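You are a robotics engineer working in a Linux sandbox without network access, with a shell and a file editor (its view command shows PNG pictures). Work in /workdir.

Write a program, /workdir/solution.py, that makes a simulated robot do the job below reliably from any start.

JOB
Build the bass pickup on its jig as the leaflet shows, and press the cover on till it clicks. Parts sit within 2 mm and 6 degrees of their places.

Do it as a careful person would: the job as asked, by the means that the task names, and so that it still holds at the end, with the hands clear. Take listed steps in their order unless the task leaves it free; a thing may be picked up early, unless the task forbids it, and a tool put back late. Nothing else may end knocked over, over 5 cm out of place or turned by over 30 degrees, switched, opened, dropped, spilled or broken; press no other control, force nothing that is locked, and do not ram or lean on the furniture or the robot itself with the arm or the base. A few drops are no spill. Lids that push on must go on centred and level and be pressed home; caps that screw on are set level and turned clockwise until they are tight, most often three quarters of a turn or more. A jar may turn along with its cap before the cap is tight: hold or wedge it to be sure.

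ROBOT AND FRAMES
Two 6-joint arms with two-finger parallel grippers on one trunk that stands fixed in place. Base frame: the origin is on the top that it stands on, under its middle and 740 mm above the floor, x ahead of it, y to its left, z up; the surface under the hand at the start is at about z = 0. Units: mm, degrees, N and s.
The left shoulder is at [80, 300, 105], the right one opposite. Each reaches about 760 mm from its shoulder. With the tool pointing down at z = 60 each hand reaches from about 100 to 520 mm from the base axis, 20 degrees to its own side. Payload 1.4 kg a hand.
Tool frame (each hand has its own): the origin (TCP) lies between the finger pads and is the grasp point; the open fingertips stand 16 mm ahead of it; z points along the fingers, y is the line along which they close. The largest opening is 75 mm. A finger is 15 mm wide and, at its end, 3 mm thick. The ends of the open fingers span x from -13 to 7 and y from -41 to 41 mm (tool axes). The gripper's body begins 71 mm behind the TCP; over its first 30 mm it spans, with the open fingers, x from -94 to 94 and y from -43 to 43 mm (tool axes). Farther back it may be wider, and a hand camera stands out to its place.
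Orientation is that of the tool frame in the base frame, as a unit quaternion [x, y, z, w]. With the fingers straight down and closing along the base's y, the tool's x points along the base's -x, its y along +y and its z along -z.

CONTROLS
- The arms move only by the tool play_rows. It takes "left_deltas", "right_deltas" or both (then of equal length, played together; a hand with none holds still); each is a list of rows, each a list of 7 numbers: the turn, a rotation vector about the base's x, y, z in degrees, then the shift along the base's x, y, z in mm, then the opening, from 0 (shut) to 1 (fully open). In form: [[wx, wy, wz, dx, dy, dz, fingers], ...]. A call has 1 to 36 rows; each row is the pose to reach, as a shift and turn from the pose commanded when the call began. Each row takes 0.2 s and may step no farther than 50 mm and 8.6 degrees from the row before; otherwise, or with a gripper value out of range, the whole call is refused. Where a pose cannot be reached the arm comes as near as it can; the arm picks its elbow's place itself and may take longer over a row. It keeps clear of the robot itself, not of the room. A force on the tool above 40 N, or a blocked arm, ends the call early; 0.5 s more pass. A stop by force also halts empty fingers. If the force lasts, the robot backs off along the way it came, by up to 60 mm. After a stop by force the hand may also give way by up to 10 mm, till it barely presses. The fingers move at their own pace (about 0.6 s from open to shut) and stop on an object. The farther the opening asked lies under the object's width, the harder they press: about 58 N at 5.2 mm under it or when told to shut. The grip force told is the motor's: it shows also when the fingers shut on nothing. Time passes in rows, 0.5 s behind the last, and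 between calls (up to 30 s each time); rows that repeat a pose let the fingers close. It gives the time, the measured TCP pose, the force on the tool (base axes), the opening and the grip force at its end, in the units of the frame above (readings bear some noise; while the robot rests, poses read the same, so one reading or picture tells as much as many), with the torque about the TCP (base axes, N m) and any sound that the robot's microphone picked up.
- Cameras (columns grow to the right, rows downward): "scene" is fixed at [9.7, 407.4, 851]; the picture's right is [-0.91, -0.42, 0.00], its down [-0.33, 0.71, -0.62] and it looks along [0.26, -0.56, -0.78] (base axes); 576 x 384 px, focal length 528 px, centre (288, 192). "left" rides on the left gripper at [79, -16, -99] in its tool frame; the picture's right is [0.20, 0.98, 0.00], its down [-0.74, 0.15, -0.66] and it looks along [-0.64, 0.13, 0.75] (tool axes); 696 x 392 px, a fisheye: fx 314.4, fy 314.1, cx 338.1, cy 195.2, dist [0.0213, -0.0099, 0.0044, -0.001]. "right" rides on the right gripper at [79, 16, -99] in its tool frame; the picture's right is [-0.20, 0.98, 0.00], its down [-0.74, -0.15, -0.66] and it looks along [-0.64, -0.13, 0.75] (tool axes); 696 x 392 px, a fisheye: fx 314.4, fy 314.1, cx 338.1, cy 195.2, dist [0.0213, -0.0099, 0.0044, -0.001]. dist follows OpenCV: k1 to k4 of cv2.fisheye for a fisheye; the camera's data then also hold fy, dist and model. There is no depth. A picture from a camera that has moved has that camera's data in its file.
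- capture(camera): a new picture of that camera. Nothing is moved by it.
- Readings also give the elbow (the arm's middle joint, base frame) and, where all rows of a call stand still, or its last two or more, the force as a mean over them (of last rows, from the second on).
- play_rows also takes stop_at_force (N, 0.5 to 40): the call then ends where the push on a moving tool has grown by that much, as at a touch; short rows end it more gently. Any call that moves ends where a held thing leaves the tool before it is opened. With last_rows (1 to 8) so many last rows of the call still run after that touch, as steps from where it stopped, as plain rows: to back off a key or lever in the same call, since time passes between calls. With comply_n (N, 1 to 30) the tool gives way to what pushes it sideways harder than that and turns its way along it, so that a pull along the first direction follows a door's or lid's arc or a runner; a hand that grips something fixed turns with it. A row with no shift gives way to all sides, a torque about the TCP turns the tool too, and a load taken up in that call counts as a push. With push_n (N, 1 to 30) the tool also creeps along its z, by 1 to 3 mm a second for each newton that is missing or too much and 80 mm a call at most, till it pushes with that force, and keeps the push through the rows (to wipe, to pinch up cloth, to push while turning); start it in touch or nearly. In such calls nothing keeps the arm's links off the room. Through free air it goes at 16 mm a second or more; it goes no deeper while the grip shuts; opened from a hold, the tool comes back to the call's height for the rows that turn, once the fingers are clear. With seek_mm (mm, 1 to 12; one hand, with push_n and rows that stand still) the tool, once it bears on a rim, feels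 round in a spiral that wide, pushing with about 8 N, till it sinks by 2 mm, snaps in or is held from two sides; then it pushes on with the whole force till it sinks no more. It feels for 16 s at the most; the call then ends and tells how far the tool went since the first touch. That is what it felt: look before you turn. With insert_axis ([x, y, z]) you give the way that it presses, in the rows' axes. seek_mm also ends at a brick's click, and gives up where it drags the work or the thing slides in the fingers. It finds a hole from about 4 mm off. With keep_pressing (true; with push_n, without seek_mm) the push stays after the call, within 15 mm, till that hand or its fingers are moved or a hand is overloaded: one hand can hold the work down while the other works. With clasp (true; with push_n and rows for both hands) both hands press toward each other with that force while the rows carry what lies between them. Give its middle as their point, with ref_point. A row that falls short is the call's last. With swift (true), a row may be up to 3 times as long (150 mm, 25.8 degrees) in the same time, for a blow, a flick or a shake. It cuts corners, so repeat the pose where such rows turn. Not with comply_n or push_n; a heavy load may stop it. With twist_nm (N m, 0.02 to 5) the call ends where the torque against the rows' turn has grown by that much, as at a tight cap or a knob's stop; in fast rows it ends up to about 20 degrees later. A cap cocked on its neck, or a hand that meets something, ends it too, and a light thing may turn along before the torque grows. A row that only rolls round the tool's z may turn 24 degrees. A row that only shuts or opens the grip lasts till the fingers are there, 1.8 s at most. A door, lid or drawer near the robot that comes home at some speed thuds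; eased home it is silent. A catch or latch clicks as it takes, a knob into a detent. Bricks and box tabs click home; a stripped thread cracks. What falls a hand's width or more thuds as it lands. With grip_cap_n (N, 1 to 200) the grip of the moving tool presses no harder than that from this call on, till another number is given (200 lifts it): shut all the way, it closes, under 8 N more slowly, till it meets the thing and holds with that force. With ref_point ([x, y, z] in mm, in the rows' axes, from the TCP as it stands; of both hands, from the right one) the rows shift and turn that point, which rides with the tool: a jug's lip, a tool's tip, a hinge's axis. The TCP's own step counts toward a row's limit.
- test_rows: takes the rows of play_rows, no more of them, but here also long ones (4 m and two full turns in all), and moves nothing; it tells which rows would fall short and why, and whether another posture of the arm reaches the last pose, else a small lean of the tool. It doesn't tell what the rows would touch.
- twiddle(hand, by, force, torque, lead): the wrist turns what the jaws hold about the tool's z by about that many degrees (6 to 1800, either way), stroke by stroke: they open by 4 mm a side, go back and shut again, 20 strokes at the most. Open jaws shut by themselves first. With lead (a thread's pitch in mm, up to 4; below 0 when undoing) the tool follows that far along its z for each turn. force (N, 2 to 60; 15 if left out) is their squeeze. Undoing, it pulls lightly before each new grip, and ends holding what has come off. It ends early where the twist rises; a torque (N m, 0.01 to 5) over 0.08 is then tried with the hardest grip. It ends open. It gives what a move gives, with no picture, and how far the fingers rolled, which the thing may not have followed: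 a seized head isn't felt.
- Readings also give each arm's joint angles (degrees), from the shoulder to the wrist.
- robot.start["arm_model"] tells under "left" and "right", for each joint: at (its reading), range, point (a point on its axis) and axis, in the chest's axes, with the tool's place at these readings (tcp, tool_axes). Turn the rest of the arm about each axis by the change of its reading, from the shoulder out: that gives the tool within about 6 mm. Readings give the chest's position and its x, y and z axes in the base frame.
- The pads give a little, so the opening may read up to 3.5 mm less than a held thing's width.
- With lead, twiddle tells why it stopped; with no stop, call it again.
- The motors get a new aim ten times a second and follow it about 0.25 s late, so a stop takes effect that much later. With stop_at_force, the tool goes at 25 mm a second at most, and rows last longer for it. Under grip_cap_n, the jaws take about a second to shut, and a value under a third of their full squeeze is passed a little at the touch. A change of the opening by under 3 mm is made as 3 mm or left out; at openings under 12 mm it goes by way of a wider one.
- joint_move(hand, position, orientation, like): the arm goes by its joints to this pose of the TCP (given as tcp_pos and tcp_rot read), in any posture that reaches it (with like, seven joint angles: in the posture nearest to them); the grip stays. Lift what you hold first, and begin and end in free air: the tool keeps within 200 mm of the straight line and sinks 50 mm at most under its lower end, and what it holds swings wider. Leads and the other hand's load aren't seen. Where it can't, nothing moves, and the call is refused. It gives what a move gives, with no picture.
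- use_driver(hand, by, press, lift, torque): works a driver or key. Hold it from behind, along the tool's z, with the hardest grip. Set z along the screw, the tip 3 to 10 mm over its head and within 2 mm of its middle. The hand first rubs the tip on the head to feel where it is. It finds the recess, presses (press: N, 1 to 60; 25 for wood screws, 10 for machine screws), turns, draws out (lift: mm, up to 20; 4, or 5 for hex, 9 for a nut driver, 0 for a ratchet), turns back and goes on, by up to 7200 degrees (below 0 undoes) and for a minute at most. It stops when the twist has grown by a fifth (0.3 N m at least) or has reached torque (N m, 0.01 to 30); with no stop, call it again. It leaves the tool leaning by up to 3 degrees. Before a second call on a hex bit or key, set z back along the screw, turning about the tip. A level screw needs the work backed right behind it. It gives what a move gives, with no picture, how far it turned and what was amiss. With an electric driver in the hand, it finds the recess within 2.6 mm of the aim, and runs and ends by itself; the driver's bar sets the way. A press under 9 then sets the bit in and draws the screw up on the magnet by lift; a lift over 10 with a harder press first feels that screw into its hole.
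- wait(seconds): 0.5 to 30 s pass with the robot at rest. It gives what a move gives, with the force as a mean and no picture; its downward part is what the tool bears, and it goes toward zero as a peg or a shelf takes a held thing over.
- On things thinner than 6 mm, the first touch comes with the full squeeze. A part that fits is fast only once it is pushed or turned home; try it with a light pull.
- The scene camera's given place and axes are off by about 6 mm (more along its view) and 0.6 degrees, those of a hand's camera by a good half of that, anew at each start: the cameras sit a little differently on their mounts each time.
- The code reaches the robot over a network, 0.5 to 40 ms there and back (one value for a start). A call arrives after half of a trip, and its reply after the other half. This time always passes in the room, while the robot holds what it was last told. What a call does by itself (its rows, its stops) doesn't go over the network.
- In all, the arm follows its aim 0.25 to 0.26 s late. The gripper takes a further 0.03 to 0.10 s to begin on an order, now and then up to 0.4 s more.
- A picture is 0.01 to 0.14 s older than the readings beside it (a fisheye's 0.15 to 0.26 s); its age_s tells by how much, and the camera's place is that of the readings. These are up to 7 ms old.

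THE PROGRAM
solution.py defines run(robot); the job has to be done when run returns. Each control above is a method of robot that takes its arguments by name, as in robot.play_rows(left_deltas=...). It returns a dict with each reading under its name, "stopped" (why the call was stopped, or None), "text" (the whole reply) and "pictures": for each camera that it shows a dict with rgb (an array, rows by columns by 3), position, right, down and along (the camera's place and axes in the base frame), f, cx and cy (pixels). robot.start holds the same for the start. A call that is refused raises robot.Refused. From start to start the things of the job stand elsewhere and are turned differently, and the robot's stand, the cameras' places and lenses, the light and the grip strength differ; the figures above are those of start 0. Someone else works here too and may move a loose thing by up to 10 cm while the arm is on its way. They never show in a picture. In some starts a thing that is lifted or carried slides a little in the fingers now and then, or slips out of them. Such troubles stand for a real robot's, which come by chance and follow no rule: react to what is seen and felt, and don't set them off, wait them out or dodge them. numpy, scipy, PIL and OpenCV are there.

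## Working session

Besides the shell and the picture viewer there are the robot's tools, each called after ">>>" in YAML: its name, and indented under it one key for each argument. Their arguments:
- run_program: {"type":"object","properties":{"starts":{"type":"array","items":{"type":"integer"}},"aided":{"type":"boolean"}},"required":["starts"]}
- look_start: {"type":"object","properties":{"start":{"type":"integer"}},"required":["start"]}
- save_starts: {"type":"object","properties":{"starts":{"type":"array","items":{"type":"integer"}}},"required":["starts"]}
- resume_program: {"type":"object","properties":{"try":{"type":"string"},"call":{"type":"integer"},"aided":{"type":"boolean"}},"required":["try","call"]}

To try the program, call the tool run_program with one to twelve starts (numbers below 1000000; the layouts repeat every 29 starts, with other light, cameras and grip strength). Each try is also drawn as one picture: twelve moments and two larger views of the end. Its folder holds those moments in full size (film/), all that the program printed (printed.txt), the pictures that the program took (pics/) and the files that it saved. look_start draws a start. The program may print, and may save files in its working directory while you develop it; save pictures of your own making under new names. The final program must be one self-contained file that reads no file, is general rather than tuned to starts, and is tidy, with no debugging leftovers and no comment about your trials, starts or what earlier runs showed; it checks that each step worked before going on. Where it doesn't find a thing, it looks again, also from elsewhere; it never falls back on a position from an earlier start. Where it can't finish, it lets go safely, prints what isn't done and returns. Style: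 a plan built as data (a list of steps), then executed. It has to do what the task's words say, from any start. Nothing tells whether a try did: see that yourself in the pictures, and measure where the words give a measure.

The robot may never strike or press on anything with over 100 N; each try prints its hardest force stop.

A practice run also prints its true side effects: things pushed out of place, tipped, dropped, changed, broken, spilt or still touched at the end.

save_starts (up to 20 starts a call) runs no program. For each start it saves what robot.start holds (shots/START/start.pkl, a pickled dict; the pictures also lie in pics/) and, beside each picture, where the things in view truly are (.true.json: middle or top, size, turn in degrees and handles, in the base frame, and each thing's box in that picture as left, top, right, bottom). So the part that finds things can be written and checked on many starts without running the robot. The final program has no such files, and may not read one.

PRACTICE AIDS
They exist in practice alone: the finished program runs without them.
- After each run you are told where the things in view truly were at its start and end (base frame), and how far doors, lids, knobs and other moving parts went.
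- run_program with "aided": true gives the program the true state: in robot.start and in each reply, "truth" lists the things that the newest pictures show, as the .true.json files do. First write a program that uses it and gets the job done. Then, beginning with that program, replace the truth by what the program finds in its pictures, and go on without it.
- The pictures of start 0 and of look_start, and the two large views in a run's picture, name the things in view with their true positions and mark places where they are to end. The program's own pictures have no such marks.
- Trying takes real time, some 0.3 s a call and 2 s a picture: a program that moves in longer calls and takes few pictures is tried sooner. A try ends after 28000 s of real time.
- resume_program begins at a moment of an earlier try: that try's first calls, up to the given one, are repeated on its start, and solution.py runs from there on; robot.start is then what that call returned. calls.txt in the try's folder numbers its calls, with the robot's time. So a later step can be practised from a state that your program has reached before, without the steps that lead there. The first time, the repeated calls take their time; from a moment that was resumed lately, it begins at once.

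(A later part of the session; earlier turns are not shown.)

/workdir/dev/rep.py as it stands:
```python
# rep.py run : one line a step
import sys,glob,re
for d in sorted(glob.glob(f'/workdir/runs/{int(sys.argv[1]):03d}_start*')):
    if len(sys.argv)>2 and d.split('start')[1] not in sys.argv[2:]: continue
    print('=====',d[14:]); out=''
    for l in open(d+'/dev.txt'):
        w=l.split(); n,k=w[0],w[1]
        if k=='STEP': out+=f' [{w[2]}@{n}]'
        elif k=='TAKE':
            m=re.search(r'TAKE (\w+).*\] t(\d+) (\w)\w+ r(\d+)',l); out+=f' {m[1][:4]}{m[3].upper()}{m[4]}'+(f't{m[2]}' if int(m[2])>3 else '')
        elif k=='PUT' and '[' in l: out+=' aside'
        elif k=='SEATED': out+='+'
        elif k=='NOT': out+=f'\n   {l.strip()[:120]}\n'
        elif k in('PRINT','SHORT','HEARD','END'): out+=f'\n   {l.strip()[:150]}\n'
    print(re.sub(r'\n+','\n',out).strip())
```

>>> run_program:
  starts: [11,17,6,8,20,2]
  aided: true

```text
start 11: the program ran to its end; ended at 1279 s after 1076 calls; force stops 0; side effects: none; picture: runs/015_start11/film.png
truly, at the start (base frame, mm): brass base plate middle [216.0, 356.0, 12.0], turned -102.0 degrees; alnico bar middle [341.0, 393.0, 8.0], turned -90.0 degrees; wound coil middle [397.0, 59.0, 6.0], turned 63.0 degrees; wound coil middle [427.0, -64.0, 6.0], turned -145.0 degrees; pole piece middle [417.0, 274.0, 11.0], turned 31.0 degrees; pole piece middle [221.0, 139.0, 11.0], turned -152.0 degrees; pole piece middle [244.0, 190.0, 11.0], turned 151.0 degrees; pole piece middle [407.0, 167.0, 11.0], turned -180.0 degrees; pole piece middle [310.0, 107.0, 5.0], turned -180.0 degrees; pole piece middle [441.0, 203.0, 11.0], turned -123.0 degrees; pole piece middle [154.0, 66.0, 11.0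], turned 162.0 degrees; pole piece middle [208.0, 227.0, 11.0], turned -38.0 degrees; pickup cover middle [422.0, 441.0, 11.0], turned -73.0 degrees; bridge bar middle [438.0, -195.0, 5.0], turned -90.0 degrees; brass saddle middle [318.0, -195.0, 8.0], turned -94.0 degrees; red bass body middle [383.0, -474.0, 32.0], turned -90.0 degrees
truly, at the end (base frame, mm): brass base plate middle [328.0, 200.0, 29.0], turned 90.0 degrees; wound coil middle [313.0, 200.0, 35.0], turned 90.0 degrees; pole piece middle [343.0, 209.0, 34.0], turned 16.0 degrees; pole piece middle [313.0, 209.0, 34.0], turned -127.0 degrees; pole piece middle [343.0, 190.0, 34.0], turned 169.0 degrees; pole piece middle [342.0, 171.0, 34.0], turned -169.0 degrees; pole piece middle [313.0, 172.0, 34.0], turned -127.0 degrees; pole piece middle [343.0, 228.0, 34.0], turned -124.0 degrees; pole piece middle [313.0, 190.0, 34.0], turned -165.0 degrees; pole piece middle [313.0, 229.0, 34.0], turned -35.0 degrees; pickup cover middle [327.0, 200.0, 35.0], turned 90.0 degrees; red bass body middle [383.0, -474.0, 32.0], turned -90.0 degrees; brass saddle middle [258.0, -195.0, 8.0], turned -84.0 degrees; brass saddle middle [318.0, -195.0, 8.0], turned -94.0 degrees; brass saddle middle [258.0, -135.0, 8.0], turned -99.0 degrees; brass saddle middle [318.0, -135.0, 8.0], turned -79.0 degrees
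495 Trying again: the pole piece isn't where it was.
597 Trying again: the cover doesn't sit right.
638 Trying again: the cover doesn't sit right.
682 Trying again: the cover doesn't sit right.
723 Trying again: the cover doesn't sit right.
766 Trying again: the cover doesn't sit right.
810 Trying again: the cover doesn't sit right.
850 Trying again: the cover doesn't sit right.
895 Trying again: the cover doesn't sit right.
940 Trying again: the cover doesn't sit right.
986 Trying again: the cover doesn't sit right.
1030 Trying again: the cover doesn't sit right.
1073 Trying again: the cover doesn't sit right.
1076 Stopped, as it didn't work in several attempts. Not done: set the cover on; press the cover till it clicks; ta

start 17: the program ran to its end; ended at 401 s after 331 calls; force stops 0; side effects: none; picture: runs/015_start17/film.png
truly, at the start (base frame, mm): brass base plate middle [312.0, 389.0, 9.0], turned -101.0 degrees; alnico bar middle [234.0, 397.0, 8.0], turned -87.0 degrees; wound coil middle [156.0, 100.0, 6.0], turned 15.0 degrees; wound coil middle [306.0, 45.0, 6.0], turned -21.0 degrees; pole piece middle [128.0, 268.0, 11.0], turned 163.0 degrees; pole piece middle [392.0, -6.0, 11.0], turned 178.0 degrees; pole piece middle [301.0, -19.0, 11.0], turned 160.0 degrees; pole piece middle [131.0, 159.0, 11.0], turned -38.0 degrees; pole piece middle [391.0, 101.0, 11.0], turned 90.0 degrees; pole piece middle [237.0, 293.0, 5.0], turned -177.0 degrees; pole piece middle [26.0, 104.0, 11.0], turned -57.0 degrees; pole piece middle [116.0, 28.0, 11.0], turned 71.0 degrees; pickup cover middle [329.0, 227.0, 11.0], turned 26.0 degrees; bridge leaflet middle [542.0, -330.0, 133.0], turned -90.0 degrees; bridge bar middle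 [338.0, -195.0, 5.0], turned -90.0 degrees; pickup leaflet middle [542.0, 200.0, 133.0], turned -90.0 degrees
truly, at the end (base frame, mm): brass base plate middle [228.0, 200.0, 29.0], turned 90.0 degrees; alnico bar middle [228.0, 201.0, 26.0], turned 90.0 degrees; wound coil middle [243.0, 201.0, 35.0], turned 90.0 degrees; wound coil middle [213.0, 201.0, 35.0], turned -90.0 degrees; pole piece middle [128.0, 268.0, 11.0], turned 163.0 degrees; pole piece middle [392.0, -6.0, 11.0], turned 178.0 degrees; pole piece middle [301.0, -19.0, 11.0], turned 160.0 degrees; pole piece middle [243.0, 172.0, 34.0], turned -2.0 degrees; pole piece middle [243.0, 191.0, 34.0], turned 97.0 degrees; pole piece middle [237.0, 293.0, 5.0], turned -177.0 degrees; pole piece middle [26.0, 104.0, 11.0], turned -57.0 degrees; pole piece middle [243.0, 210.0, 34.0], turned 104.0 degrees; pickup cover middle [329.0, 227.0, 11.0], turned 26.0 degrees; red bass body middle [283.0, -474.0, 32.0], turned -90.0 degrees; brass saddle middle [218.0, -195.0, 8.0], turned -94.0 degrees; brass saddle middle [158.0, -195.0, 8.0], turned -84.0 degrees
285 Trying again: the left arm stopped (stopped in row 13 (left hand): the arm was blocked (arm near the robot's b
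286 Trying again: the left arm stopped (stopped in row 3 (left hand): the arm was blocked (arm near the robot's bo
290 Trying again: the left arm doesn't get there.
294 Trying again: the left arm doesn't get there.
298 Trying again: the left arm doesn't get there.
302 Trying again: the left arm doesn't get there.
306 Trying again: the left arm doesn't get there.
310 Trying again: the left arm doesn't get there.
314 Trying again: the left arm doesn't get there.
318 Trying again: the left arm doesn't get there.
322 Trying again: the left arm doesn't get there.
326 Trying again: the left arm doesn't get there.
331 Stopped, as it didn't work in several attempts. Not done: put in pole piece 4; put in pole piece 5; put in pol

start 6: the program ran to its end; ended at 1288 s after 1070 calls; force stops 1, the hardest at 120 N; side effects: none; picture: runs/015_start6/film.png
truly, at the start (base frame, mm): brass base plate middle [362.0, 190.0, 9.0], turned -92.0 degrees; alnico bar middle [290.0, 186.0, 8.0], turned -91.0 degrees; wound coil middle [183.0, -51.0, 6.0], turned 10.0 degrees; wound coil middle [364.0, -237.0, 6.0], turned 95.0 degrees; pole piece middle [308.0, -154.0, 11.0], turned -90.0 degrees; pole piece middle [462.0, -253.0, 11.0], turned -60.0 degrees; pole piece middle [415.0, -235.0, 11.0], turned -83.0 degrees; pickup cover middle [395.0, 15.0, 11.0], turned -37.0 degrees; knurled post nut middle [408.0, -335.0, 5.0], turned 90.0 degrees; knurled post nut middle [348.0, -335.0, 5.0], turned 90.0 degrees; bridge bar middle [388.0, -395.0, 5.0], turned -90.0 degrees; brass saddle middle [268.0, -335.0, 8.0], turned -79.0 degrees; brass saddle middle [268.0, -395.0, 8.0], turned -94.0 degrees; brass saddle middle [208.0, -335.0, 8.0], turned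 -99.0 degrees; brass saddle middle [208.0, -395.0, 8.0], turned -84.0 degrees; bridge leaflet middle [592.0, -530.0, 133.0], turned -90.0 degrees
truly, at the end (base frame, mm): brass base plate middle [278.0, 0.0, 29.0], turned -90.0 degrees; wound coil middle [263.0, 0.0, 35.0], turned 90.0 degrees; wound coil middle [292.0, 0.0, 35.0], turned 90.0 degrees; pole piece middle [292.0, -9.0, 34.0], turned -28.0 degrees; pole piece middle [263.0, -29.0, 34.0], turned -34.0 degrees; pole piece middle [263.0, 9.0, 34.0], turned 57.0 degrees; pole piece middle [292.0, -29.0, 34.0], turned -79.0 degrees; pole piece middle [292.0, 28.0, 34.0], turned -9.0 degrees; pole piece middle [263.0, 28.0, 34.0], turned 37.0 degrees; pole piece middle [292.0, 9.0, 34.0], turned -56.0 degrees; pole piece middle [263.0, -10.0, 34.0], turned 56.0 degrees; pickup cover middle [278.0, 0.0, 33.0], turned -90.0 degrees; brass saddle middle [208.0, -395.0, 8.0], turned -84.0 degrees; brass saddle middle [208.0, -335.0, 8.0], turned -99.0 degrees; brass saddle middle [268.0, -395.0, 8.0], turned -94.0 degrees; brass saddle middle [268.0, -335.0, 8.0], turned -79.0 degrees
487 Trying again: the right arm stopped (stopped in row 2 (right hand): the arm was blocked; the commanded pose is
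503 Trying again: the right arm stopped (stopped in row 2 (right hand): the force on the tool passed its limit at 
599 Trying again: the cover doesn't sit right.
643 Trying again: the cover doesn't sit right.
684 Trying again: the cover doesn't sit right.
730 Trying again: the cover doesn't sit right.
774 Trying again: the cover doesn't sit right.
816 Trying again: the cover doesn't sit right.
835 Trying again: the right arm stopped (stopped in row 5 (right hand): the held thing left the tool; the commande
877 Trying again: the cover doesn't sit right.
920 Trying again: the cover doesn't sit right.
963 Trying again: the cover doesn't sit right.
1009 Trying again: the cover doesn't sit right.
1070 The pickup is built and its cover has clicked.

start 8: the program ran to its end; ended at 561 s after 537 calls; force stops 0; side effects: none; picture: runs/015_start8/film.png
truly, at the start (base frame, mm): brass base plate middle [268.0, 384.0, 21.0], turned -94.0 degrees; alnico bar middle [308.0, 435.0, 18.0], turned -90.0 degrees; wound coil middle [349.0, 43.0, 6.0], turned -30.0 degrees; wound coil middle [107.0, 80.0, 6.0], turned 90.0 degrees; pole piece middle [171.0, 141.0, 11.0], turned -134.0 degrees; pole piece middle [189.0, 182.0, 11.0], turned 25.0 degrees; pole piece middle [209.0, 332.0, 11.0], turned 20.0 degrees; pole piece middle [151.0, 22.0, 11.0], turned 93.0 degrees; pole piece middle [110.0, 153.0, 11.0], turned 25.0 degrees; pole piece middle [246.0, 227.0, 20.0], turned -26.0 degrees; pole piece middle [58.0, 87.0, 11.0], turned -78.0 degrees; pole piece middle [299.0, -18.0, 11.0], turned -40.0 degrees; pickup cover middle [384.0, 241.0, 11.0], turned -2.0 degrees; red bass body middle [333.0, -424.0, 32.0], turned -90.0 degrees; pickup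 leaflet middle [582.0, 280.0, 133.0], turned -90.0 degrees; bridge leaflet middle [592.0, -280.0, 133.0], turned -90.0 degrees
truly, at the end (base frame, mm): brass base plate middle [278.0, 250.0, 29.0], turned 90.0 degrees; alnico bar middle [277.0, 251.0, 26.0], turned 90.0 degrees; wound coil middle [293.0, 251.0, 35.0], turned -90.0 degrees; wound coil middle [263.0, 250.0, 35.0], turned 90.0 degrees; pole piece middle [171.0, 141.0, 11.0], turned -134.0 degrees; pole piece middle [293.0, 241.0, 34.0], turned 56.0 degrees; pole piece middle [209.0, 332.0, 11.0], turned 20.0 degrees; pole piece middle [151.0, 22.0, 11.0], turned 93.0 degrees; pole piece middle [110.0, 153.0, 11.0], turned 25.0 degrees; pole piece middle [293.0, 222.0, 34.0], turned -10.0 degrees; pole piece middle [58.0, 87.0, 11.0], turned -78.0 degrees; pickup cover middle [384.0, 241.0, 11.0], turned -2.0 degrees; red bass body middle [333.0, -424.0, 32.0], turned -90.0 degrees; brass saddle middle [268.0, -145.0, 8.0], turned -94.0 degrees; brass saddle middle [208.0, -145.0, 8.0], turned -84.0 degrees; bridge bar middle [388.0, -145.0, 5.0], turned -90.0 degrees
303 Trying again: the fingers don't get round the pole piece.
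324 Trying again: the fingers don't get round the pole piece.
345 Trying again: the fingers don't get round the pole piece.
366 Trying again: the fingers don't get round the pole piece.
387 Trying again: the fingers don't get round the pole piece.
408 Trying again: the fingers don't get round the pole piece.
429 Trying again: the fingers don't get round the pole piece.
450 Trying again: the fingers don't get round the pole piece.
471 Trying again: the fingers don't get round the pole piece.
492 Trying again: the fingers don't get round the pole piece.
513 Trying again: the fingers don't get round the pole piece.
534 Trying again: the fingers don't get round the pole piece.
537 Stopped, as it didn't work in several attempts. Not done: put in pole piece 3; put in pole piece 4; put in pol

start 20: the program ran to its end; ended at 1542 s after 833 calls; force stops 0; side effects: none; picture: runs/015_start20/film.png
truly, at the start (base frame, mm): brass base plate middle [245.0, 461.0, 26.0], turned -82.0 degrees; alnico bar middle [308.0, 435.0, 18.0], turned -90.0 degrees; wound coil middle [461.0, 287.0, 6.0], turned -75.0 degrees; wound coil middle [377.0, 14.0, 6.0], turned -32.0 degrees; pole piece middle [371.0, 350.0, 11.0], turned 130.0 degrees; pole piece middle [275.0, 150.0, 11.0], turned 148.0 degrees; pole piece middle [198.0, 357.0, 11.0], turned 109.0 degrees; pole piece middle [125.0, 122.0, 11.0], turned -80.0 degrees; pole piece middle [160.0, 305.0, 11.0], turned 37.0 degrees; pole piece middle [75.0, 61.0, 11.0], turned -5.0 degrees; pole piece middle [266.0, 321.0, 20.0], turned -144.0 degrees; pole piece middle [121.0, 203.0, 11.0], turned -29.0 degrees; pickup cover middle [358.0, 151.0, 11.0], turned 43.0 degrees; red bass body middle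 [333.0, -424.0, 32.0], turned -90.0 degrees; bridge leaflet middle [592.0, -280.0, 133.0], turned -90.0 degrees; bridge bar middle [388.0, -145.0, 5.0], turned -90.0 degrees
truly, at the end (base frame, mm): brass base plate middle [278.0, 250.0, 29.0], turned 90.0 degrees; alnico bar middle [278.0, 251.0, 26.0], turned 90.0 degrees; wound coil middle [293.0, 251.0, 35.0], turned -90.0 degrees; wound coil middle [263.0, 250.0, 35.0], turned -90.0 degrees; pole piece middle [160.0, 305.0, 11.0], turned 37.0 degrees; pickup cover middle [358.0, 151.0, 11.0], turned 43.0 degrees; red bass body middle [333.0, -424.0, 32.0], turned -90.0 degrees; brass saddle middle [208.0, -145.0, 8.0], turned -84.0 degrees; brass saddle middle [268.0, -145.0, 8.0], turned -94.0 degrees; bridge bar middle [388.0, -145.0, 5.0], turned -90.0 degrees; brass saddle middle [208.0, -85.0, 8.0], turned -99.0 degrees; brass saddle middle [268.0, -85.0, 8.0], turned -79.0 degrees; knurled post nut middle [348.0, -85.0, 5.0], turned 90.0 degrees; knurled post nut middle [408.0, -85.0, 5.0], turned 90.0 degrees; bridge leaflet middle [592.0, -280.0, 133.0], turned -90.0 degrees; pickup leaflet middle [599.0, 242.0, 133.0], turned -89.0 degrees
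485 Trying again: the pole piece isn't where it was.
489 Trying again: the pole piece isn't where it was.
491 Trying again: no hand gets at the pole piece.
504 Trying again: the pole piece isn't where it was.
578 Trying again: no hand gets at the pole piece.
586 Trying again: the pole piece isn't where it was.
592 Trying again: the pole piece isn't where it was.
621 Trying again: the pole piece isn't where it was.
673 Trying again: the pole piece isn't where it was.
714 Trying again: the pole piece isn't where it was.
742 Trying again: the pole piece isn't where it was.
830 Trying again: no hand gets at the pole piece.
833 Stopped, as it didn't work in several attempts. Not done: put in pole piece 8; set the cover on; press the cov

start 2: the program ran to its end; ended at 617 s after 547 calls; force stops 0; side effects: none; picture: runs/015_start2/film.png
truly, at the start (base frame, mm): brass base plate middle [179.0, 120.0, 19.0], turned 45.0 degrees; alnico bar middle [285.0, 197.0, 8.0], turned -81.0 degrees; wound coil middle [335.0, -4.0, 6.0], turned 95.0 degrees; wound coil middle [452.0, -30.0, 6.0], turned 79.0 degrees; pole piece middle [431.0, -295.0, 11.0], turned 164.0 degrees; pole piece middle [414.0, 56.0, 11.0], turned 173.0 degrees; pole piece middle [396.0, -276.0, 11.0], turned 176.0 degrees; pole piece middle [468.0, -151.0, 11.0], turned -56.0 degrees; pole piece middle [411.0, 10.0, 11.0], turned -145.0 degrees; pole piece middle [383.0, -157.0, 11.0], turned -1.0 degrees; pickup cover middle [373.0, 255.0, 11.0], turned 70.0 degrees; knurled post nut middle [408.0, -335.0, 5.0], turned 90.0 degrees; knurled post nut middle [348.0, -335.0, 5.0], turned 90.0 degrees; bridge bar middle [388.0, -395.0, 5.0], turned -90.0 degrees; brass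 saddle middle [268.0, -335.0, 8.0], turned -79.0 degrees; brass saddle middle [268.0, -395.0, 8.0], turned -94.0 degrees
truly, at the end (base frame, mm): brass base plate middle [278.0, 0.0, 29.0], turned 90.0 degrees; alnico bar middle [278.0, -1.0, 26.0], turned -91.0 degrees; wound coil middle [263.0, 0.0, 35.0], turned 90.0 degrees; wound coil middle [293.0, 0.0, 35.0], turned 90.0 degrees; pole piece middle [263.0, -29.0, 34.0], turned 82.0 degrees; pole piece middle [66.0, -79.0, 11.0], turned -144.0 degrees; pole piece middle [431.0, -295.0, 11.0], turned 164.0 degrees; pole piece middle [263.0, 9.0, 34.0], turned 147.0 degrees; pole piece middle [396.0, -276.0, 11.0], turned 176.0 degrees; pole piece middle [468.0, -151.0, 11.0], turned -56.0 degrees; pole piece middle [263.0, -10.0, 34.0], turned -162.0 degrees; pole piece middle [263.0, 29.0, 34.0], turned 36.0 degrees; pickup cover middle [373.0, 255.0, 11.0], turned 70.0 degrees; brass saddle middle [208.0, -395.0, 8.0], turned -84.0 degrees; brass saddle middle [268.0, -395.0, 8.0], turned -94.0 degrees; brass saddle middle [208.0, -335.0, 8.0], turned -99.0 degrees
350 Trying again: the right arm stopped (stopped in row 2 (right hand): the arm was blocked (hand on something out
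365 Trying again: the right arm stopped (stopped in row 2 (right hand): the arm was blocked (hand on something out
382 Trying again: the right arm stopped (stopped in row 2 (right hand): the arm was blocked (hand on something out
397 Trying again: the right arm stopped (stopped in row 3 (right hand): the arm was blocked (hand on something out
412 Trying again: the right arm stopped (stopped in row 2 (right hand): the arm was blocked (hand on something out
429 Trying again: the right arm stopped (stopped in row 2 (right hand): the arm was blocked (hand on something out
446 Trying again: the right arm stopped (stopped in row 2 (right hand): the arm was blocked (hand on something out
465 Trying again: the right arm stopped (stopped in row 2 (right hand): the arm was blocked (hand on something out
484 Trying again: the right arm stopped (stopped in row 2 (right hand): the arm was blocked (hand on something out
505 Trying again: the fingers don't get round the pole piece.
525 Trying again: the right arm stopped (stopped in row 2 (right hand): the arm was blocked (hand on something out
544 Trying again: the right arm stopped (stopped in row 2 (right hand): the arm was blocked (hand on something out
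547 Stopped, as it didn't work in several attempts. Not done: put in pole piece 5; put in pole piece 6; put in pol
```

```bash
cd /workdir; python3 dev/rep.py 15 | grep -v "PRINT The pickup"
```

```text
===== 015_start11
[0@0] [1@36] [2@36] baseL181+ [3@77] barL310 aside barL298+ [4@147] coilL425+ [5@187] coilL525+ [6@224] poleL384+ [7@259] poleL225+ [8@294] poleL372+ [9@331] poleL407+ [10@365] poleL177+ [11@396] poleL236+ [12@430] poleL255+ [13@461] poleL325t90 aside poleL304
   495 PRINT Trying again: the pole piece isn't where it was.
 poleL303t90 aside poleL297+ [14@555] coveL403
   597   NOT SEATED True 0.77 [-0.1 -0.7  2.5 -4.3  0.3  0. ] [([327.0, 200.0, 35.0], 90.0, 0)]
   597 PRINT Trying again: the cover doesn't sit right.
 coveL297
   638   NOT SEATED True 0.76 [-0.1 -0.8  2.4 -4.3  0.3 -0.2] [([327.0, 200.0, 35.0], 90.0, 0)]
   638 PRINT Trying again: the cover doesn't sit right.
 coveL297
   682   NOT SEATED True 0.78 [-0.1 -0.8  2.6 -4.3  0.3 -0.1] [([327.0, 200.0, 35.0], 90.0, 0)]
   682 PRINT Trying again: the cover doesn't sit right.
 coveL297
   723   NOT SEATED True 0.79 [-0.1 -0.7  2.4 -4.2  0.2 -0.1] [([327.0, 200.0, 35.0], 90.0, 0)]
   723 PRINT Trying again: the cover doesn't sit right.
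 coveL297
   766   NOT SEATED True 0.83 [-0.2 -0.8  2.6 -4.3  0.4 -0.2] [([327.0, 200.0, 35.0], 90.0, 0)]
   766 PRINT Trying again: the cover doesn't sit right.
 coveL297
   810   NOT SEATED True 0.82 [-0.3 -0.8  2.6 -4.2  0.3 -0.1] [([327.0, 200.0, 35.0], 90.0, 0)]
   810 PRINT Trying again: the cover doesn't sit right.
 coveL297
   850   NOT SEATED True 0.8 [-0.2 -0.8  2.6 -4.3  0.4 -0.3] [([327.0, 200.0, 35.0], 90.0, 0)]
   850 PRINT Trying again: the cover doesn't sit right.
 coveL297
   895   NOT SEATED True 0.78 [-0.2 -0.8  2.5 -4.3  0.4  0. ] [([327.0, 200.0, 35.0], 90.0, 0)]
   895 PRINT Trying again: the cover doesn't sit right.
 coveL297
   940   NOT SEATED True 0.8 [-0.  -0.8  2.6 -4.2  0.4  0.1] [([327.0, 200.0, 35.0], 90.0, 0)]
   940 PRINT Trying again: the cover doesn't sit right.
 coveL297
   986   NOT SEATED True 0.78 [-0.1 -0.6  2.5 -4.2  0.3  0.1] [([327.0, 200.0, 35.0], 90.0, 0)]
   986 PRINT Trying again: the cover doesn't sit right.
 coveL297
   1030   NOT SEATED True 0.77 [-0.1  0.2  2.2 -4.3  0.3 -0.4] [([328.0, 200.0, 35.0], 89.0, 0)]
   1030 PRINT Trying again: the cover doesn't sit right.
 coveL298
   1073   NOT SEATED True 0.77 [-0.1 -0.8  2.4 -4.3  0.3  0.1] [([327.0, 200.0, 35.0], 90.0, 0)]
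   1073 PRINT Trying again: the cover doesn't sit right.
   1076 PRINT Stopped, as it didn't work in several attempts. Not done: set the cover on; press the cover till it clicks; take the hands clear.
   1076 END 1558 s real
===== 015_start17
[0@0] [1@36] [2@36] baseL266+ [3@72] barL198+ [4@108] coilL223+ [5@142] coilL355+ [6@180] poleL159
   187   SHORT row 2 (row 2: the arm would meet the robot's body; short by 4.0 mm and 0.0 degrees)
+ [7@213] poleL386+ [8@248] poleL279+ [9@284] poleL202
   285   HEARD None STOP stopped in row 13 (left hand): the arm was blocked (arm near the robot's body); the commanded pose is now the measured one [np.f
   285   SHORT row 13 (row 13: the arm would meet the robot's body; short by 14.0 mm and 3.0 degrees)
   285 PRINT Trying again: the left arm stopped (stopped in row 13 (left hand): the arm was blocked (arm near the robot's body); the commanded pose is no
   286   HEARD None STOP stopped in row 3 (left hand): the arm was blocked (arm near the robot's body); the commanded pose is now the measured one [np.fl
   286 PRINT Trying again: the left arm stopped (stopped in row 3 (left hand): the arm was blocked (arm near the robot's body); the commanded pose is now
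   287   SHORT row 2 (row 2: the arm would meet the robot's body; short by 9.0 mm and 2.0 degrees)
   288   SHORT row 1 (row 1: the arm would meet the robot's body; short by 25.0 mm and 6.0 degrees)
   289   SHORT row 1 (row 1: the arm would meet the robot's body; short by 19.0 mm and 5.0 degrees)
   290   SHORT row 1 (row 1: the arm would meet the robot's body; short by 20.0 mm and 5.0 degrees)
   290 PRINT Trying again: the left arm doesn't get there.
   291   SHORT row 2 (row 2: the arm would meet the robot's body; short by 12.0 mm and 3.0 degrees)
   292   SHORT row 1 (row 1: the arm would meet the robot's body; short by 25.0 mm and 6.0 degrees)
   293   SHORT row 1 (row 1: the arm would meet the robot's body; short by 19.0 mm and 5.0 degrees)
   294   SHORT row 1 (row 1: the arm would meet the robot's body; short by 20.0 mm and 5.0 degrees)
   294 PRINT Trying again: the left arm doesn't get there.
   295   SHORT row 2 (row 2: the arm would meet the robot's body; short by 13.0 mm and 3.0 degrees)
   296   SHORT row 1 (row 1: the arm would meet the robot's body; short by 26.0 mm and 6.0 degrees)
   297   SHORT row 1 (row 1: the arm would meet the robot's body; short by 19.0 mm and 5.0 degrees)
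   298   SHORT row 1 (row 1: the arm would meet the robot's body; short by 20.0 mm and 5.0 degrees)
   298 PRINT Trying again: the left arm doesn't get there.
   299   SHORT row 2 (row 2: the arm would meet the robot's body; short by 13.0 mm and 3.0 degrees)
   300   SHORT row 1 (row 1: the arm would meet the robot's body; short by 26.0 mm and 6.0 degrees)
   301   SHORT row 1 (row 1: the arm would meet the robot's body; short by 19.0 mm and 5.0 degrees)
   302   SHORT row 1 (row 1: the arm would meet the robot's body; short by 19.0 mm and 5.0 degrees)
   302 PRINT Trying again: the left arm doesn't get there.
   303   SHORT row 2 (row 2: the arm would meet the robot's body; short by 13.0 mm and 3.0 degrees)
   304   SHORT row 1 (row 1: the arm would meet the robot's body; short by 26.0 mm and 6.0 degrees)
   305   SHORT row 1 (row 1: the arm would meet the robot's body; short by 19.0 mm and 5.0 degrees)
   306   SHORT row 1 (row 1: the arm would meet the robot's body; short by 19.0 mm and 5.0 degrees)
   306 PRINT Trying again: the left arm doesn't get there.
   307   SHORT row 2 (row 2: the arm would meet the robot's body; short by 13.0 mm and 3.0 degrees)
   308   SHORT row 1 (row 1: the arm would meet the robot's body; short by 26.0 mm and 6.0 degrees)
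   309   SHORT row 1 (row 1: the arm would meet the robot's body; short by 19.0 mm and 5.0 degrees)
   310   SHORT row 1 (row 1: the arm would meet the robot's body; short by 19.0 mm and 5.0 degrees)
   310 PRINT Trying again: the left arm doesn't get there.
   311   SHORT row 2 (row 2: the arm would meet the robot's body; short by 13.0 mm and 3.0 degrees)
   312   SHORT row 1 (row 1: the arm would meet the robot's body; short by 26.0 mm and 6.0 degrees)
   313   SHORT row 1 (row 1: the arm would meet the robot's body; short by 19.0 mm and 5.0 degrees)
   314   SHORT row 1 (row 1: the arm would meet the robot's body; short by 19.0 mm and 5.0 degrees)
   314 PRINT Trying again: the left arm doesn't get there.
   315   SHORT row 2 (row 2: the arm would meet the robot's body; short by 13.0 mm and 3.0 degrees)
   316   SHORT row 1 (row 1: the arm would meet the robot's body; short by 25.0 mm and 6.0 degrees)
   317   SHORT row 1 (row 1: the arm would meet the robot's body; short by 20.0 mm and 5.0 degrees)
   318   SHORT row 1 (row 1: the arm would meet the robot's body; short by 19.0 mm and 5.0 degrees)
   318 PRINT Trying again: the left arm doesn't get there.
   319   SHORT row 2 (row 2: the arm would meet the robot's body; short by 12.0 mm and 3.0 degrees)
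   320   SHORT row 1 (row 1: the arm would meet the robot's body; short by 26.0 mm and 6.0 degrees)
   321   SHORT row 1 (row 1: the arm would meet the robot's body; short by 19.0 mm and 5.0 degrees)
   322   SHORT row 1 (row 1: the arm would meet the robot's body; short by 19.0 mm and 5.0 degrees)
   322 PRINT Trying again: the left arm doesn't get there.
   323   SHORT row 2 (row 2: the arm would meet the robot's body; short by 13.0 mm and 3.0 degrees)
   324   SHORT row 1 (row 1: the arm would meet the robot's body; short by 26.0 mm and 6.0 degrees)
   325   SHORT row 1 (row 1: the arm would meet the robot's body; short by 19.0 mm and 5.0 degrees)
   326   SHORT row 1 (row 1: the arm would meet the robot's body; short by 19.0 mm and 5.0 degrees)
   326 PRINT Trying again: the left arm doesn't get there.
   327   SHORT row 2 (row 2: the arm would meet the robot's body; short by 13.0 mm and 3.0 degrees)
   328   SHORT row 1 (row 1: the arm would meet the robot's body; short by 26.0 mm and 6.0 degrees)
   329   SHORT row 1 (row 1: the arm would meet the robot's body; short by 19.0 mm and 5.0 degrees)
   330   SHORT row 1 (row 1: the arm would meet the robot's body; short by 19.0 mm and 5.0 degrees)
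   331 PRINT Stopped, as it didn't work in several attempts. Not done: put in pole piece 4; put in pole piece 5; put in pole piece 6; put in pole piece 7
   331 END 403 s real
===== 015_start2
[0@0] [1@36] [2@36] baseL214t10+ [3@72] barL242+ [4@105] coilL407+ [5@150] coilR465+ [6@187] poleR251+ [7@225] poleL452+ [8@262] poleL426+ [9@299] poleR341+ [10@336] poleR422
   350   HEARD None STOP stopped in row 2 (right hand): the arm was blocked (hand on something outside); the commanded pose is now the measured one [np.f
   350 PRINT Trying again: the right arm stopped (stopped in row 2 (right hand): the arm was blocked (hand on something outside); the commanded pose is n
 poleR422
   365   HEARD None STOP stopped in row 2 (right hand): the arm was blocked (hand on something outside); the commanded pose is now the measured one [np.f
   365 PRINT Trying again: the right arm stopped (stopped in row 2 (right hand): the arm was blocked (hand on something outside); the commanded pose is n
 poleR421
   382   HEARD None STOP stopped in row 2 (right hand): the arm was blocked (hand on something outside); the commanded pose is now the measured one [np.f
   382 PRINT Trying again: the right arm stopped (stopped in row 2 (right hand): the arm was blocked (hand on something outside); the commanded pose is n
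 poleR421
   397   HEARD None STOP stopped in row 3 (right hand): the arm was blocked (hand on something outside); the commanded pose is now the measured one [np.f
   397 PRINT Trying again: the right arm stopped (stopped in row 3 (right hand): the arm was blocked (hand on something outside); the commanded pose is n
 poleR421
   412   HEARD None STOP stopped in row 2 (right hand): the arm was blocked (hand on something outside); the commanded pose is now the measured one [np.f
   412 PRINT Trying again: the right arm stopped (stopped in row 2 (right hand): the arm was blocked (hand on something outside); the commanded pose is n
 poleR422
   429   HEARD None STOP stopped in row 2 (right hand): the arm was blocked (hand on something outside); the commanded pose is now the measured one [np.f
   429 PRINT Trying again: the right arm stopped (stopped in row 2 (right hand): the arm was blocked (hand on something outside); the commanded pose is n
 poleR422
   446   HEARD None STOP stopped in row 2 (right hand): the arm was blocked (hand on something outside); the commanded pose is now the measured one [np.f
   446 PRINT Trying again: the right arm stopped (stopped in row 2 (right hand): the arm was blocked (hand on something outside); the commanded pose is n
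 poleR422
   465   HEARD None STOP stopped in row 2 (right hand): the arm was blocked (hand on something outside); the commanded pose is now the measured one [np.f
   465 PRINT Trying again: the right arm stopped (stopped in row 2 (right hand): the arm was blocked (hand on something outside); the commanded pose is n
 poleR422
   484   HEARD None STOP stopped in row 2 (right hand): the arm was blocked (hand on something outside); the commanded pose is now the measured one [np.f
   484 PRINT Trying again: the right arm stopped (stopped in row 2 (right hand): the arm was blocked (hand on something outside); the commanded pose is n
 poleR422
   505 PRINT Trying again: the fingers don't get round the pole piece.
   506   SHORT row 4 (row 4: joint 4 at its end (1 is at the shoulder); short by 34.0 mm and 2.0 degrees)
 poleR422
   525   HEARD None STOP stopped in row 2 (right hand): the arm was blocked (hand on something outside); the commanded pose is now the measured one [np.f
   525 PRINT Trying again: the right arm stopped (stopped in row 2 (right hand): the arm was blocked (hand on something outside); the commanded pose is n
 poleR422
   544   HEARD None STOP stopped in row 2 (right hand): the arm was blocked (hand on something outside); the commanded pose is now the measured one [np.f
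   544 PRINT Trying again: the right arm stopped (stopped in row 2 (right hand): the arm was blocked (hand on something outside); the commanded pose is n
   547 PRINT Stopped, as it didn't work in several attempts. Not done: put in pole piece 5; put in pole piece 6; put in pole piece 7; put in pole piece 8
   547 END 595 s real
===== 015_start20
[0@0] [1@36] poleL199 aside [2@69] baseL239+ [3@124] barL275+ [4@160] coilL393+ [5@200] coilL421+ [6@238] poleL256+ [7@274] poleL297+ [8@309] poleL307+ [9@344] poleL142+ [10@376] poleL111+ [11@410] poleL187+ [12@445] poleL239
   448   SHORT row 3 (row 3: the arm would meet the robot's body; short by 6.0 mm and 0.0 degrees)
+ [13@483] poleL223t91
   485 PRINT Trying again: the pole piece isn't where it was.
 poleL425t90
   489 PRINT Trying again: the pole piece isn't where it was.
   491 PRINT Trying again: no hand gets at the pole piece.
 poleR254t90
   504 PRINT Trying again: the pole piece isn't where it was.
   578 PRINT Trying again: no hand gets at the pole piece.
 poleR349t90
   586 PRINT Trying again: the pole piece isn't where it was.
 poleR261t90
   592 PRINT Trying again: the pole piece isn't where it was.
 poleL485t90
   621 PRINT Trying again: the pole piece isn't where it was.
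 poleR288t90
   673 PRINT Trying again: the pole piece isn't where it was.
 poleL586t90
   714 PRINT Trying again: the pole piece isn't where it was.
 poleR354t90
   742 PRINT Trying again: the pole piece isn't where it was.
   830 PRINT Trying again: no hand gets at the pole piece.
   833 PRINT Stopped, as it didn't work in several attempts. Not done: put in pole piece 8; set the cover on; press the cover till it clicks; take the ha
   833 END 1423 s real
===== 015_start6
[0@0] [1@36] poleL318 aside [2@69] baseL337+ [3@102] barL271 aside barL297+ [4@163] coilR287+ [5@196] coilR321+ [6@232] poleR331+ [7@264] poleL301+ [8@304] poleL264+ [9@339] poleL262+ [10@375] poleR298+ [11@406] poleL304+ [12@441] poleR371+ [13@475] poleR414
   487   HEARD None STOP stopped in row 2 (right hand): the arm was blocked; the commanded pose is now the measured one [np.float64(0.4), np.float64(2.9)
   487 PRINT Trying again: the right arm stopped (stopped in row 2 (right hand): the arm was blocked; the commanded pose is now the measured one).
 poleR414
   503   HEARD None STOP stopped in row 2 (right hand): the force on the tool passed its limit at 120 N (the readings are from after the stop); the comma
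   503 PRINT Trying again: the right arm stopped (stopped in row 2 (right hand): the force on the tool passed its limit at 120 N (the readings are from a
 poleR415+ [14@541] coveL450
< truncated lines 181-275 >
...hort by 8.0 mm and 0.0 degrees)
   353   SHORT row 1 (row 1: the arm would meet the robot's body; short by 7.0 mm and 0.0 degrees)
   354   SHORT row 1 (row 1: the arm would meet the robot's body; short by 8.0 mm and 0.0 degrees)
   355   SHORT row 1 (row 1: the arm would meet the robot's body; short by 20.0 mm and 0.0 degrees)
   356   SHORT row 1 (row 1: the arm would meet the robot's body; short by 20.0 mm and 0.0 degrees)
   357   SHORT row 1 (row 1: the arm would meet the robot's body; short by 20.0 mm and 0.0 degrees)
   358   SHORT row 1 (row 1: the arm would meet the robot's body; short by 6.0 mm and 0.0 degrees)
   359   SHORT row 1 (row 1: the arm would meet the robot's body; short by 27.0 mm and 0.0 degrees)
   360   SHORT row 1 (row 1: the arm would meet the robot's body; short by 27.0 mm and 0.0 degrees)
   361   SHORT row 1 (row 1: the arm would meet the robot's body; short by 28.0 mm and 0.0 degrees)
   362   SHORT row 1 (row 1: the arm would meet the robot's body; short by 27.0 mm and 0.0 degrees)
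   364   SHORT row 1 (row 1: the arm would meet the robot's body; short by 28.0 mm and 0.0 degrees)
   365   SHORT row 1 (row 1: the arm would meet the robot's body; short by 27.0 mm and 0.0 degrees)
   366   SHORT row 1 (row 1: the arm would meet the robot's body; short by 28.0 mm and 0.0 degrees)
   366 PRINT Trying again: the fingers don't get round the pole piece.
 poleL144
   371   SHORT row 1 (row 1: the arm would meet the robot's body; short by 5.0 mm and 0.0 degrees)
   372   SHORT row 1 (row 1: the arm would meet the robot's body; short by 8.0 mm and 0.0 degrees)
   373   SHORT row 1 (row 1: the arm would meet the robot's body; short by 8.0 mm and 0.0 degrees)
   374   SHORT row 1 (row 1: the arm would meet the robot's body; short by 7.0 mm and 0.0 degrees)
   375   SHORT row 1 (row 1: the arm would meet the robot's body; short by 8.0 mm and 0.0 degrees)
   376   SHORT row 1 (row 1: the arm would meet the robot's body; short by 20.0 mm and 0.0 degrees)
   377   SHORT row 1 (row 1: the arm would meet the robot's body; short by 20.0 mm and 0.0 degrees)
   378   SHORT row 1 (row 1: the arm would meet the robot's body; short by 20.0 mm and 0.0 degrees)
   379   SHORT row 1 (row 1: the arm would meet the robot's body; short by 7.0 mm and 0.0 degrees)
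   380   SHORT row 1 (row 1: the arm would meet the robot's body; short by 28.0 mm and 0.0 degrees)
   381   SHORT row 1 (row 1: the arm would meet the robot's body; short by 29.0 mm and 0.0 degrees)
   382   SHORT row 1 (row 1: the arm would meet the robot's body; short by 29.0 mm and 0.0 degrees)
   383   SHORT row 1 (row 1: the arm would meet the robot's body; short by 28.0 mm and 0.0 degrees)
   385   SHORT row 1 (row 1: the arm would meet the robot's body; short by 28.0 mm and 0.0 degrees)
   386   SHORT row 1 (row 1: the arm would meet the robot's body; short by 28.0 mm and 0.0 degrees)
   387   SHORT row 1 (row 1: the arm would meet the robot's body; short by 28.0 mm and 0.0 degrees)
   387 PRINT Trying again: the fingers don't get round the pole piece.
 poleL144
   392   SHORT row 1 (row 1: the arm would meet the robot's body; short by 6.0 mm and 0.0 degrees)
   393   SHORT row 1 (row 1: the arm would meet the robot's body; short by 7.0 mm and 0.0 degrees)
   394   SHORT row 1 (row 1: the arm would meet the robot's body; short by 7.0 mm and 0.0 degrees)
   395   SHORT row 1 (row 1: the arm would meet the robot's body; short by 8.0 mm and 0.0 degrees)
   396   SHORT row 1 (row 1: the arm would meet the robot's body; short by 7.0 mm and 0.0 degrees)
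   397   SHORT row 1 (row 1: the arm would meet the robot's body; short by 20.0 mm and 0.0 degrees)
   398   SHORT row 1 (row 1: the arm would meet the robot's body; short by 20.0 mm and 0.0 degrees)
   399   SHORT row 1 (row 1: the arm would meet the robot's body; short by 20.0 mm and 0.0 degrees)
   400   SHORT row 1 (row 1: the arm would meet the robot's body; short by 6.0 mm and 0.0 degrees)
   401   SHORT row 1 (row 1: the arm would meet the robot's body; short by 29.0 mm and 0.0 degrees)
   402   SHORT row 1 (row 1: the arm would meet the robot's body; short by 29.0 mm and 0.0 degrees)
   403   SHORT row 1 (row 1: the arm would meet the robot's body; short by 28.0 mm and 0.0 degrees)
   404   SHORT row 1 (row 1: the arm would meet the robot's body; short by 29.0 mm and 0.0 degrees)
   406   SHORT row 1 (row 1: the arm would meet the robot's body; short by 28.0 mm and 0.0 degrees)
   407   SHORT row 1 (row 1: the arm would meet the robot's body; short by 28.0 mm and 0.0 degrees)
   408   SHORT row 1 (row 1: the arm would meet the robot's body; short by 28.0 mm and 0.0 degrees)
   408 PRINT Trying again: the fingers don't get round the pole piece.
 poleL144
   413   SHORT row 1 (row 1: the arm would meet the robot's body; short by 5.0 mm and 0.0 degrees)
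   414   SHORT row 1 (row 1: the arm would meet the robot's body; short by 7.0 mm and 0.0 degrees)
   415   SHORT row 1 (row 1: the arm would meet the robot's body; short by 7.0 mm and 0.0 degrees)
   416   SHORT row 1 (row 1: the arm would meet the robot's body; short by 7.0 mm and 0.0 degrees)
   417   SHORT row 1 (row 1: the arm would meet the robot's body; short by 7.0 mm and 0.0 degrees)
   418   SHORT row 1 (row 1: the arm would meet the robot's body; short by 20.0 mm and 0.0 degrees)
   419   SHORT row 1 (row 1: the arm would meet the robot's body; short by 19.0 mm and 0.0 degrees)
   420   SHORT row 1 (row 1: the arm would meet the robot's body; short by 20.0 mm and 0.0 degrees)
   421   SHORT row 1 (row 1: the arm would meet the robot's body; short by 6.0 mm and 0.0 degrees)
   422   SHORT row 1 (row 1: the arm would meet the robot's body; short by 28.0 mm and 0.0 degrees)
   423   SHORT row 1 (row 1: the arm would meet the robot's body; short by 28.0 mm and 0.0 degrees)
   424   SHORT row 1 (row 1: the arm would meet the robot's body; short by 29.0 mm and 0.0 degrees)
   425   SHORT row 1 (row 1: the arm would meet the robot's body; short by 27.0 mm and 0.0 degrees)
   427   SHORT row 1 (row 1: the arm would meet the robot's body; short by 29.0 mm and 0.0 degrees)
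   428   SHORT row 1 (row 1: the arm would meet the robot's body; short by 28.0 mm and 0.0 degrees)
   429   SHORT row 1 (row 1: the arm would meet the robot's body; short by 28.0 mm and 0.0 degrees)
   429 PRINT Trying again: the fingers don't get round the pole piece.
 poleL144
   434   SHORT row 1 (row 1: the arm would meet the robot's body; short by 5.0 mm and 0.0 degrees)
   435   SHORT row 1 (row 1: the arm would meet the robot's body; short by 8.0 mm and 0.0 degrees)
   436   SHORT row 1 (row 1: the arm would meet the robot's body; short by 8.0 mm and 0.0 degrees)
   437   SHORT row 1 (row 1: the arm would meet the robot's body; short by 8.0 mm and 0.0 degrees)
   438   SHORT row 1 (row 1: the arm would meet the robot's body; short by 8.0 mm and 0.0 degrees)
   439   SHORT row 1 (row 1: the arm would meet the robot's body; short by 20.0 mm and 0.0 degrees)
   440   SHORT row 1 (row 1: the arm would meet the robot's body; short by 20.0 mm and 0.0 degrees)
   441   SHORT row 1 (row 1: the arm would meet the robot's body; short by 20.0 mm and 0.0 degrees)
   442   SHORT row 1 (row 1: the arm would meet the robot's body; short by 6.0 mm and 0.0 degrees)
   443   SHORT row 1 (row 1: the arm would meet the robot's body; short by 28.0 mm and 0.0 degrees)
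   444   SHORT row 1 (row 1: the arm would meet the robot's body; short by 28.0 mm and 0.0 degrees)
   445   SHORT row 1 (row 1: the arm would meet the robot's body; short by 28.0 mm and 0.0 degrees)
   446   SHORT row 1 (row 1: the arm would meet the robot's body; short by 27.0 mm and 0.0 degrees)
   448   SHORT row 1 (row 1: the arm would meet the robot's body; short by 29.0 mm and 0.0 degrees)
   449   SHORT row 1 (row 1: the arm would meet the robot's body; short by 28.0 mm and 0.0 degrees)
   450   SHORT row 1 (row 1: the arm would meet the robot's body; short by 28.0 mm and 0.0 degrees)
   450 PRINT Trying again: the fingers don't get round the pole piece.
 poleL144
   455   SHORT row 1 (row 1: the arm would meet the robot's body; short by 5.0 mm and 0.0 degrees)
   456   SHORT row 1 (row 1: the arm would meet the robot's body; short by 6.0 mm and 0.0 degrees)
   457   SHORT row 1 (row 1: the arm would meet the robot's body; short by 7.0 mm and 0.0 degrees)
   458   SHORT row 1 (row 1: the arm would meet the robot's body; short by 7.0 mm and 0.0 degrees)
   459   SHORT row 1 (row 1: the arm would meet the robot's body; short by 7.0 mm and 0.0 degrees)
   460   SHORT row 1 (row 1: the arm would meet the robot's body; short by 19.0 mm and 0.0 degrees)
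   461   SHORT row 1 (row 1: the arm would meet the robot's body; short by 19.0 mm and 0.0 degrees)
   462   SHORT row 1 (row 1: the arm would meet the robot's body; short by 19.0 mm and 0.0 degrees)
   463   SHORT row 1 (row 1: the arm would meet the robot's body; short by 8.0 mm and 0.0 degrees)
   464   SHORT row 1 (row 1: the arm would meet the robot's body; short by 28.0 mm and 0.0 degrees)
   465   SHORT row 1 (row 1: the arm would meet the robot's body; short by 28.0 mm and 0.0 degrees)
   466   SHORT row 1 (row 1: the arm would meet the robot's body; short by 28.0 mm and 0.0 degrees)
   467   SHORT row 1 (row 1: the arm would meet the robot's body; short by 28.0 mm and 0.0 degrees)
   469   SHORT row 1 (row 1: the arm would meet the robot's body; short by 28.0 mm and 0.0 degrees)
   470   SHORT row 1 (row 1: the arm would meet the robot's body; short by 27.0 mm and 0.0 degrees)
   471   SHORT row 1 (row 1: the arm would meet the robot's body; short by 28.0 mm and 0.0 degrees)
   471 PRINT Trying again: the fingers don't get round the pole piece.
 poleL144
   476   SHORT row 1 (row 1: the arm would meet the robot's body; short by 5.0 mm and 0.0 degrees)
   477   SHORT row 1 (row 1: the arm would meet the robot's body; short by 7.0 mm and 0.0 degrees)
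   478   SHORT row 1 (row 1: the arm would meet the robot's body; short by 8.0 mm and 0.0 degrees)
   479   SHORT row 1 (row 1: the arm would meet the robot's body; short by 8.0 mm and 0.0 degrees)
   480   SHORT row 1 (row 1: the arm would meet the robot's body; short by 7.0 mm and 0.0 degrees)
   481   SHORT row 1 (row 1: the arm would meet the robot's body; short by 20.0 mm and 0.0 degrees)
   482   SHORT row 1 (row 1: the arm would meet the robot's body; short by 20.0 mm and 0.0 degrees)
   483   SHORT row 1 (row 1: the arm would meet the robot's body; short by 21.0 mm and 0.0 degrees)
   484   SHORT row 1 (row 1: the arm would meet the robot's body; short by 6.0 mm and 0.0 degrees)
   485   SHORT row 1 (row 1: the arm would meet the robot's body; short by 28.0 mm and 0.0 degrees)
   486   SHORT row 1 (row 1: the arm would meet the robot's body; short by 29.0 mm and 0.0 degrees)
   487   SHORT row 1 (row 1: the arm would meet the robot's body; short by 29.0 mm and 0.0 degrees)
   488   SHORT row 1 (row 1: the arm would meet the robot's body; short by 29.0 mm and 0.0 degrees)
   490   SHORT row 1 (row 1: the arm would meet the robot's body; short by 29.0 mm and 0.0 degrees)
   491   SHORT row 1 (row 1: the arm would meet the robot's body; short by 28.0 mm and 0.0 degrees)
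   492   SHORT row 1 (row 1: the arm would meet the robot's body; short by 28.0 mm and 0.0 degrees)
   492 PRINT Trying again: the fingers don't get round the pole piece.
 poleL144
   497   SHORT row 1 (row 1: the arm would meet the robot's body; short by 4.0 mm and 0.0 degrees)
   498   SHORT row 1 (row 1: the arm would meet the robot's body; short by 7.0 mm and 0.0 degrees)
   499   SHORT row 1 (row 1: the arm would meet the robot's body; short by 7.0 mm and 0.0 degrees)
   500   SHORT row 1 (row 1: the arm would meet the robot's body; short by 7.0 mm and 0.0 degrees)
   501   SHORT row 1 (row 1: the arm would meet the robot's body; short by 7.0 mm and 0.0 degrees)
   502   SHORT row 1 (row 1: the arm would meet the robot's body; short by 19.0 mm and 0.0 degrees)
   503   SHORT row 1 (row 1: the arm would meet the robot's body; short by 19.0 mm and 0.0 degrees)
   504   SHORT row 1 (row 1: the arm would meet the robot's body; short by 19.0 mm and 0.0 degrees)
   505   SHORT row 1 (row 1: the arm would meet the robot's body; short by 8.0 mm and 0.0 degrees)
   506   SHORT row 1 (row 1: the arm would meet the robot's body; short by 27.0 mm and 0.0 degrees)
   507   SHORT row 1 (row 1: the arm would meet the robot's body; short by 28.0 mm and 0.0 degrees)
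   508   SHORT row 1 (row 1: the arm would meet the robot's body; short by 27.0 mm and 0.0 degrees)
   509   SHORT row 1 (row 1: the arm would meet the robot's body; short by 28.0 mm and 0.0 degrees)
   511   SHORT row 1 (row 1: the arm would meet the robot's body; short by 27.0 mm and 0.0 degrees)
   512   SHORT row 1 (row 1: the arm would meet the robot's body; short by 27.0 mm and 0.0 degrees)
   513   SHORT row 1 (row 1: the arm would meet the robot's body; short by 27.0 mm and 0.0 degrees)
   513 PRINT Trying again: the fingers don't get round the pole piece.
 poleL144
   518   SHORT row 1 (row 1: the arm would meet the robot's body; short by 5.0 mm and 0.0 degrees)
   519   SHORT row 1 (row 1: the arm would meet the robot's body; short by 8.0 mm and 0.0 degrees)
   520   SHORT row 1 (row 1: the arm would meet the robot's body; short by 7.0 mm and 0.0 degrees)
   521   SHORT row 1 (row 1: the arm would meet the robot's body; short by 8.0 mm and 0.0 degrees)
   522   SHORT row 1 (row 1: the arm would meet the robot's body; short by 8.0 mm and 0.0 degrees)
   523   SHORT row 1 (row 1: the arm would meet the robot's body; short by 20.0 mm and 0.0 degrees)
   524   SHORT row 1 (row 1: the arm would meet the robot's body; short by 21.0 mm and 0.0 degrees)
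   525   SHORT row 1 (row 1: the arm would meet the robot's body; short by 20.0 mm and 0.0 degrees)
   526   SHORT row 1 (row 1: the arm would meet the robot's body; short by 6.0 mm and 0.0 degrees)
   527   SHORT row 1 (row 1: the arm would meet the robot's body; short by 28.0 mm and 0.0 degrees)
   528   SHORT row 1 (row 1: the arm would meet the robot's body; short by 28.0 mm and 0.0 degrees)
   529   SHORT row 1 (row 1: the arm would meet the robot's body; short by 29.0 mm and 0.0 degrees)
   530   SHORT row 1 (row 1: the arm would meet the robot's body; short by 28.0 mm and 0.0 degrees)
   532   SHORT row 1 (row 1: the arm would meet the robot's body; short by 28.0 mm and 0.0 degrees)
   533   SHORT row 1 (row 1: the arm would meet the robot's body; short by 28.0 mm and 0.0 degrees)
   534   SHORT row 1 (row 1: the arm would meet the robot's body; short by 28.0 mm and 0.0 degrees)
   534 PRINT Trying again: the fingers don't get round the pole piece.
   537 PRINT Stopped, as it didn't work in several attempts. Not done: put in pole piece 3; put in pole piece 4; put in pole piece 5; put in pole piece 6
   537 END 533 s real
```

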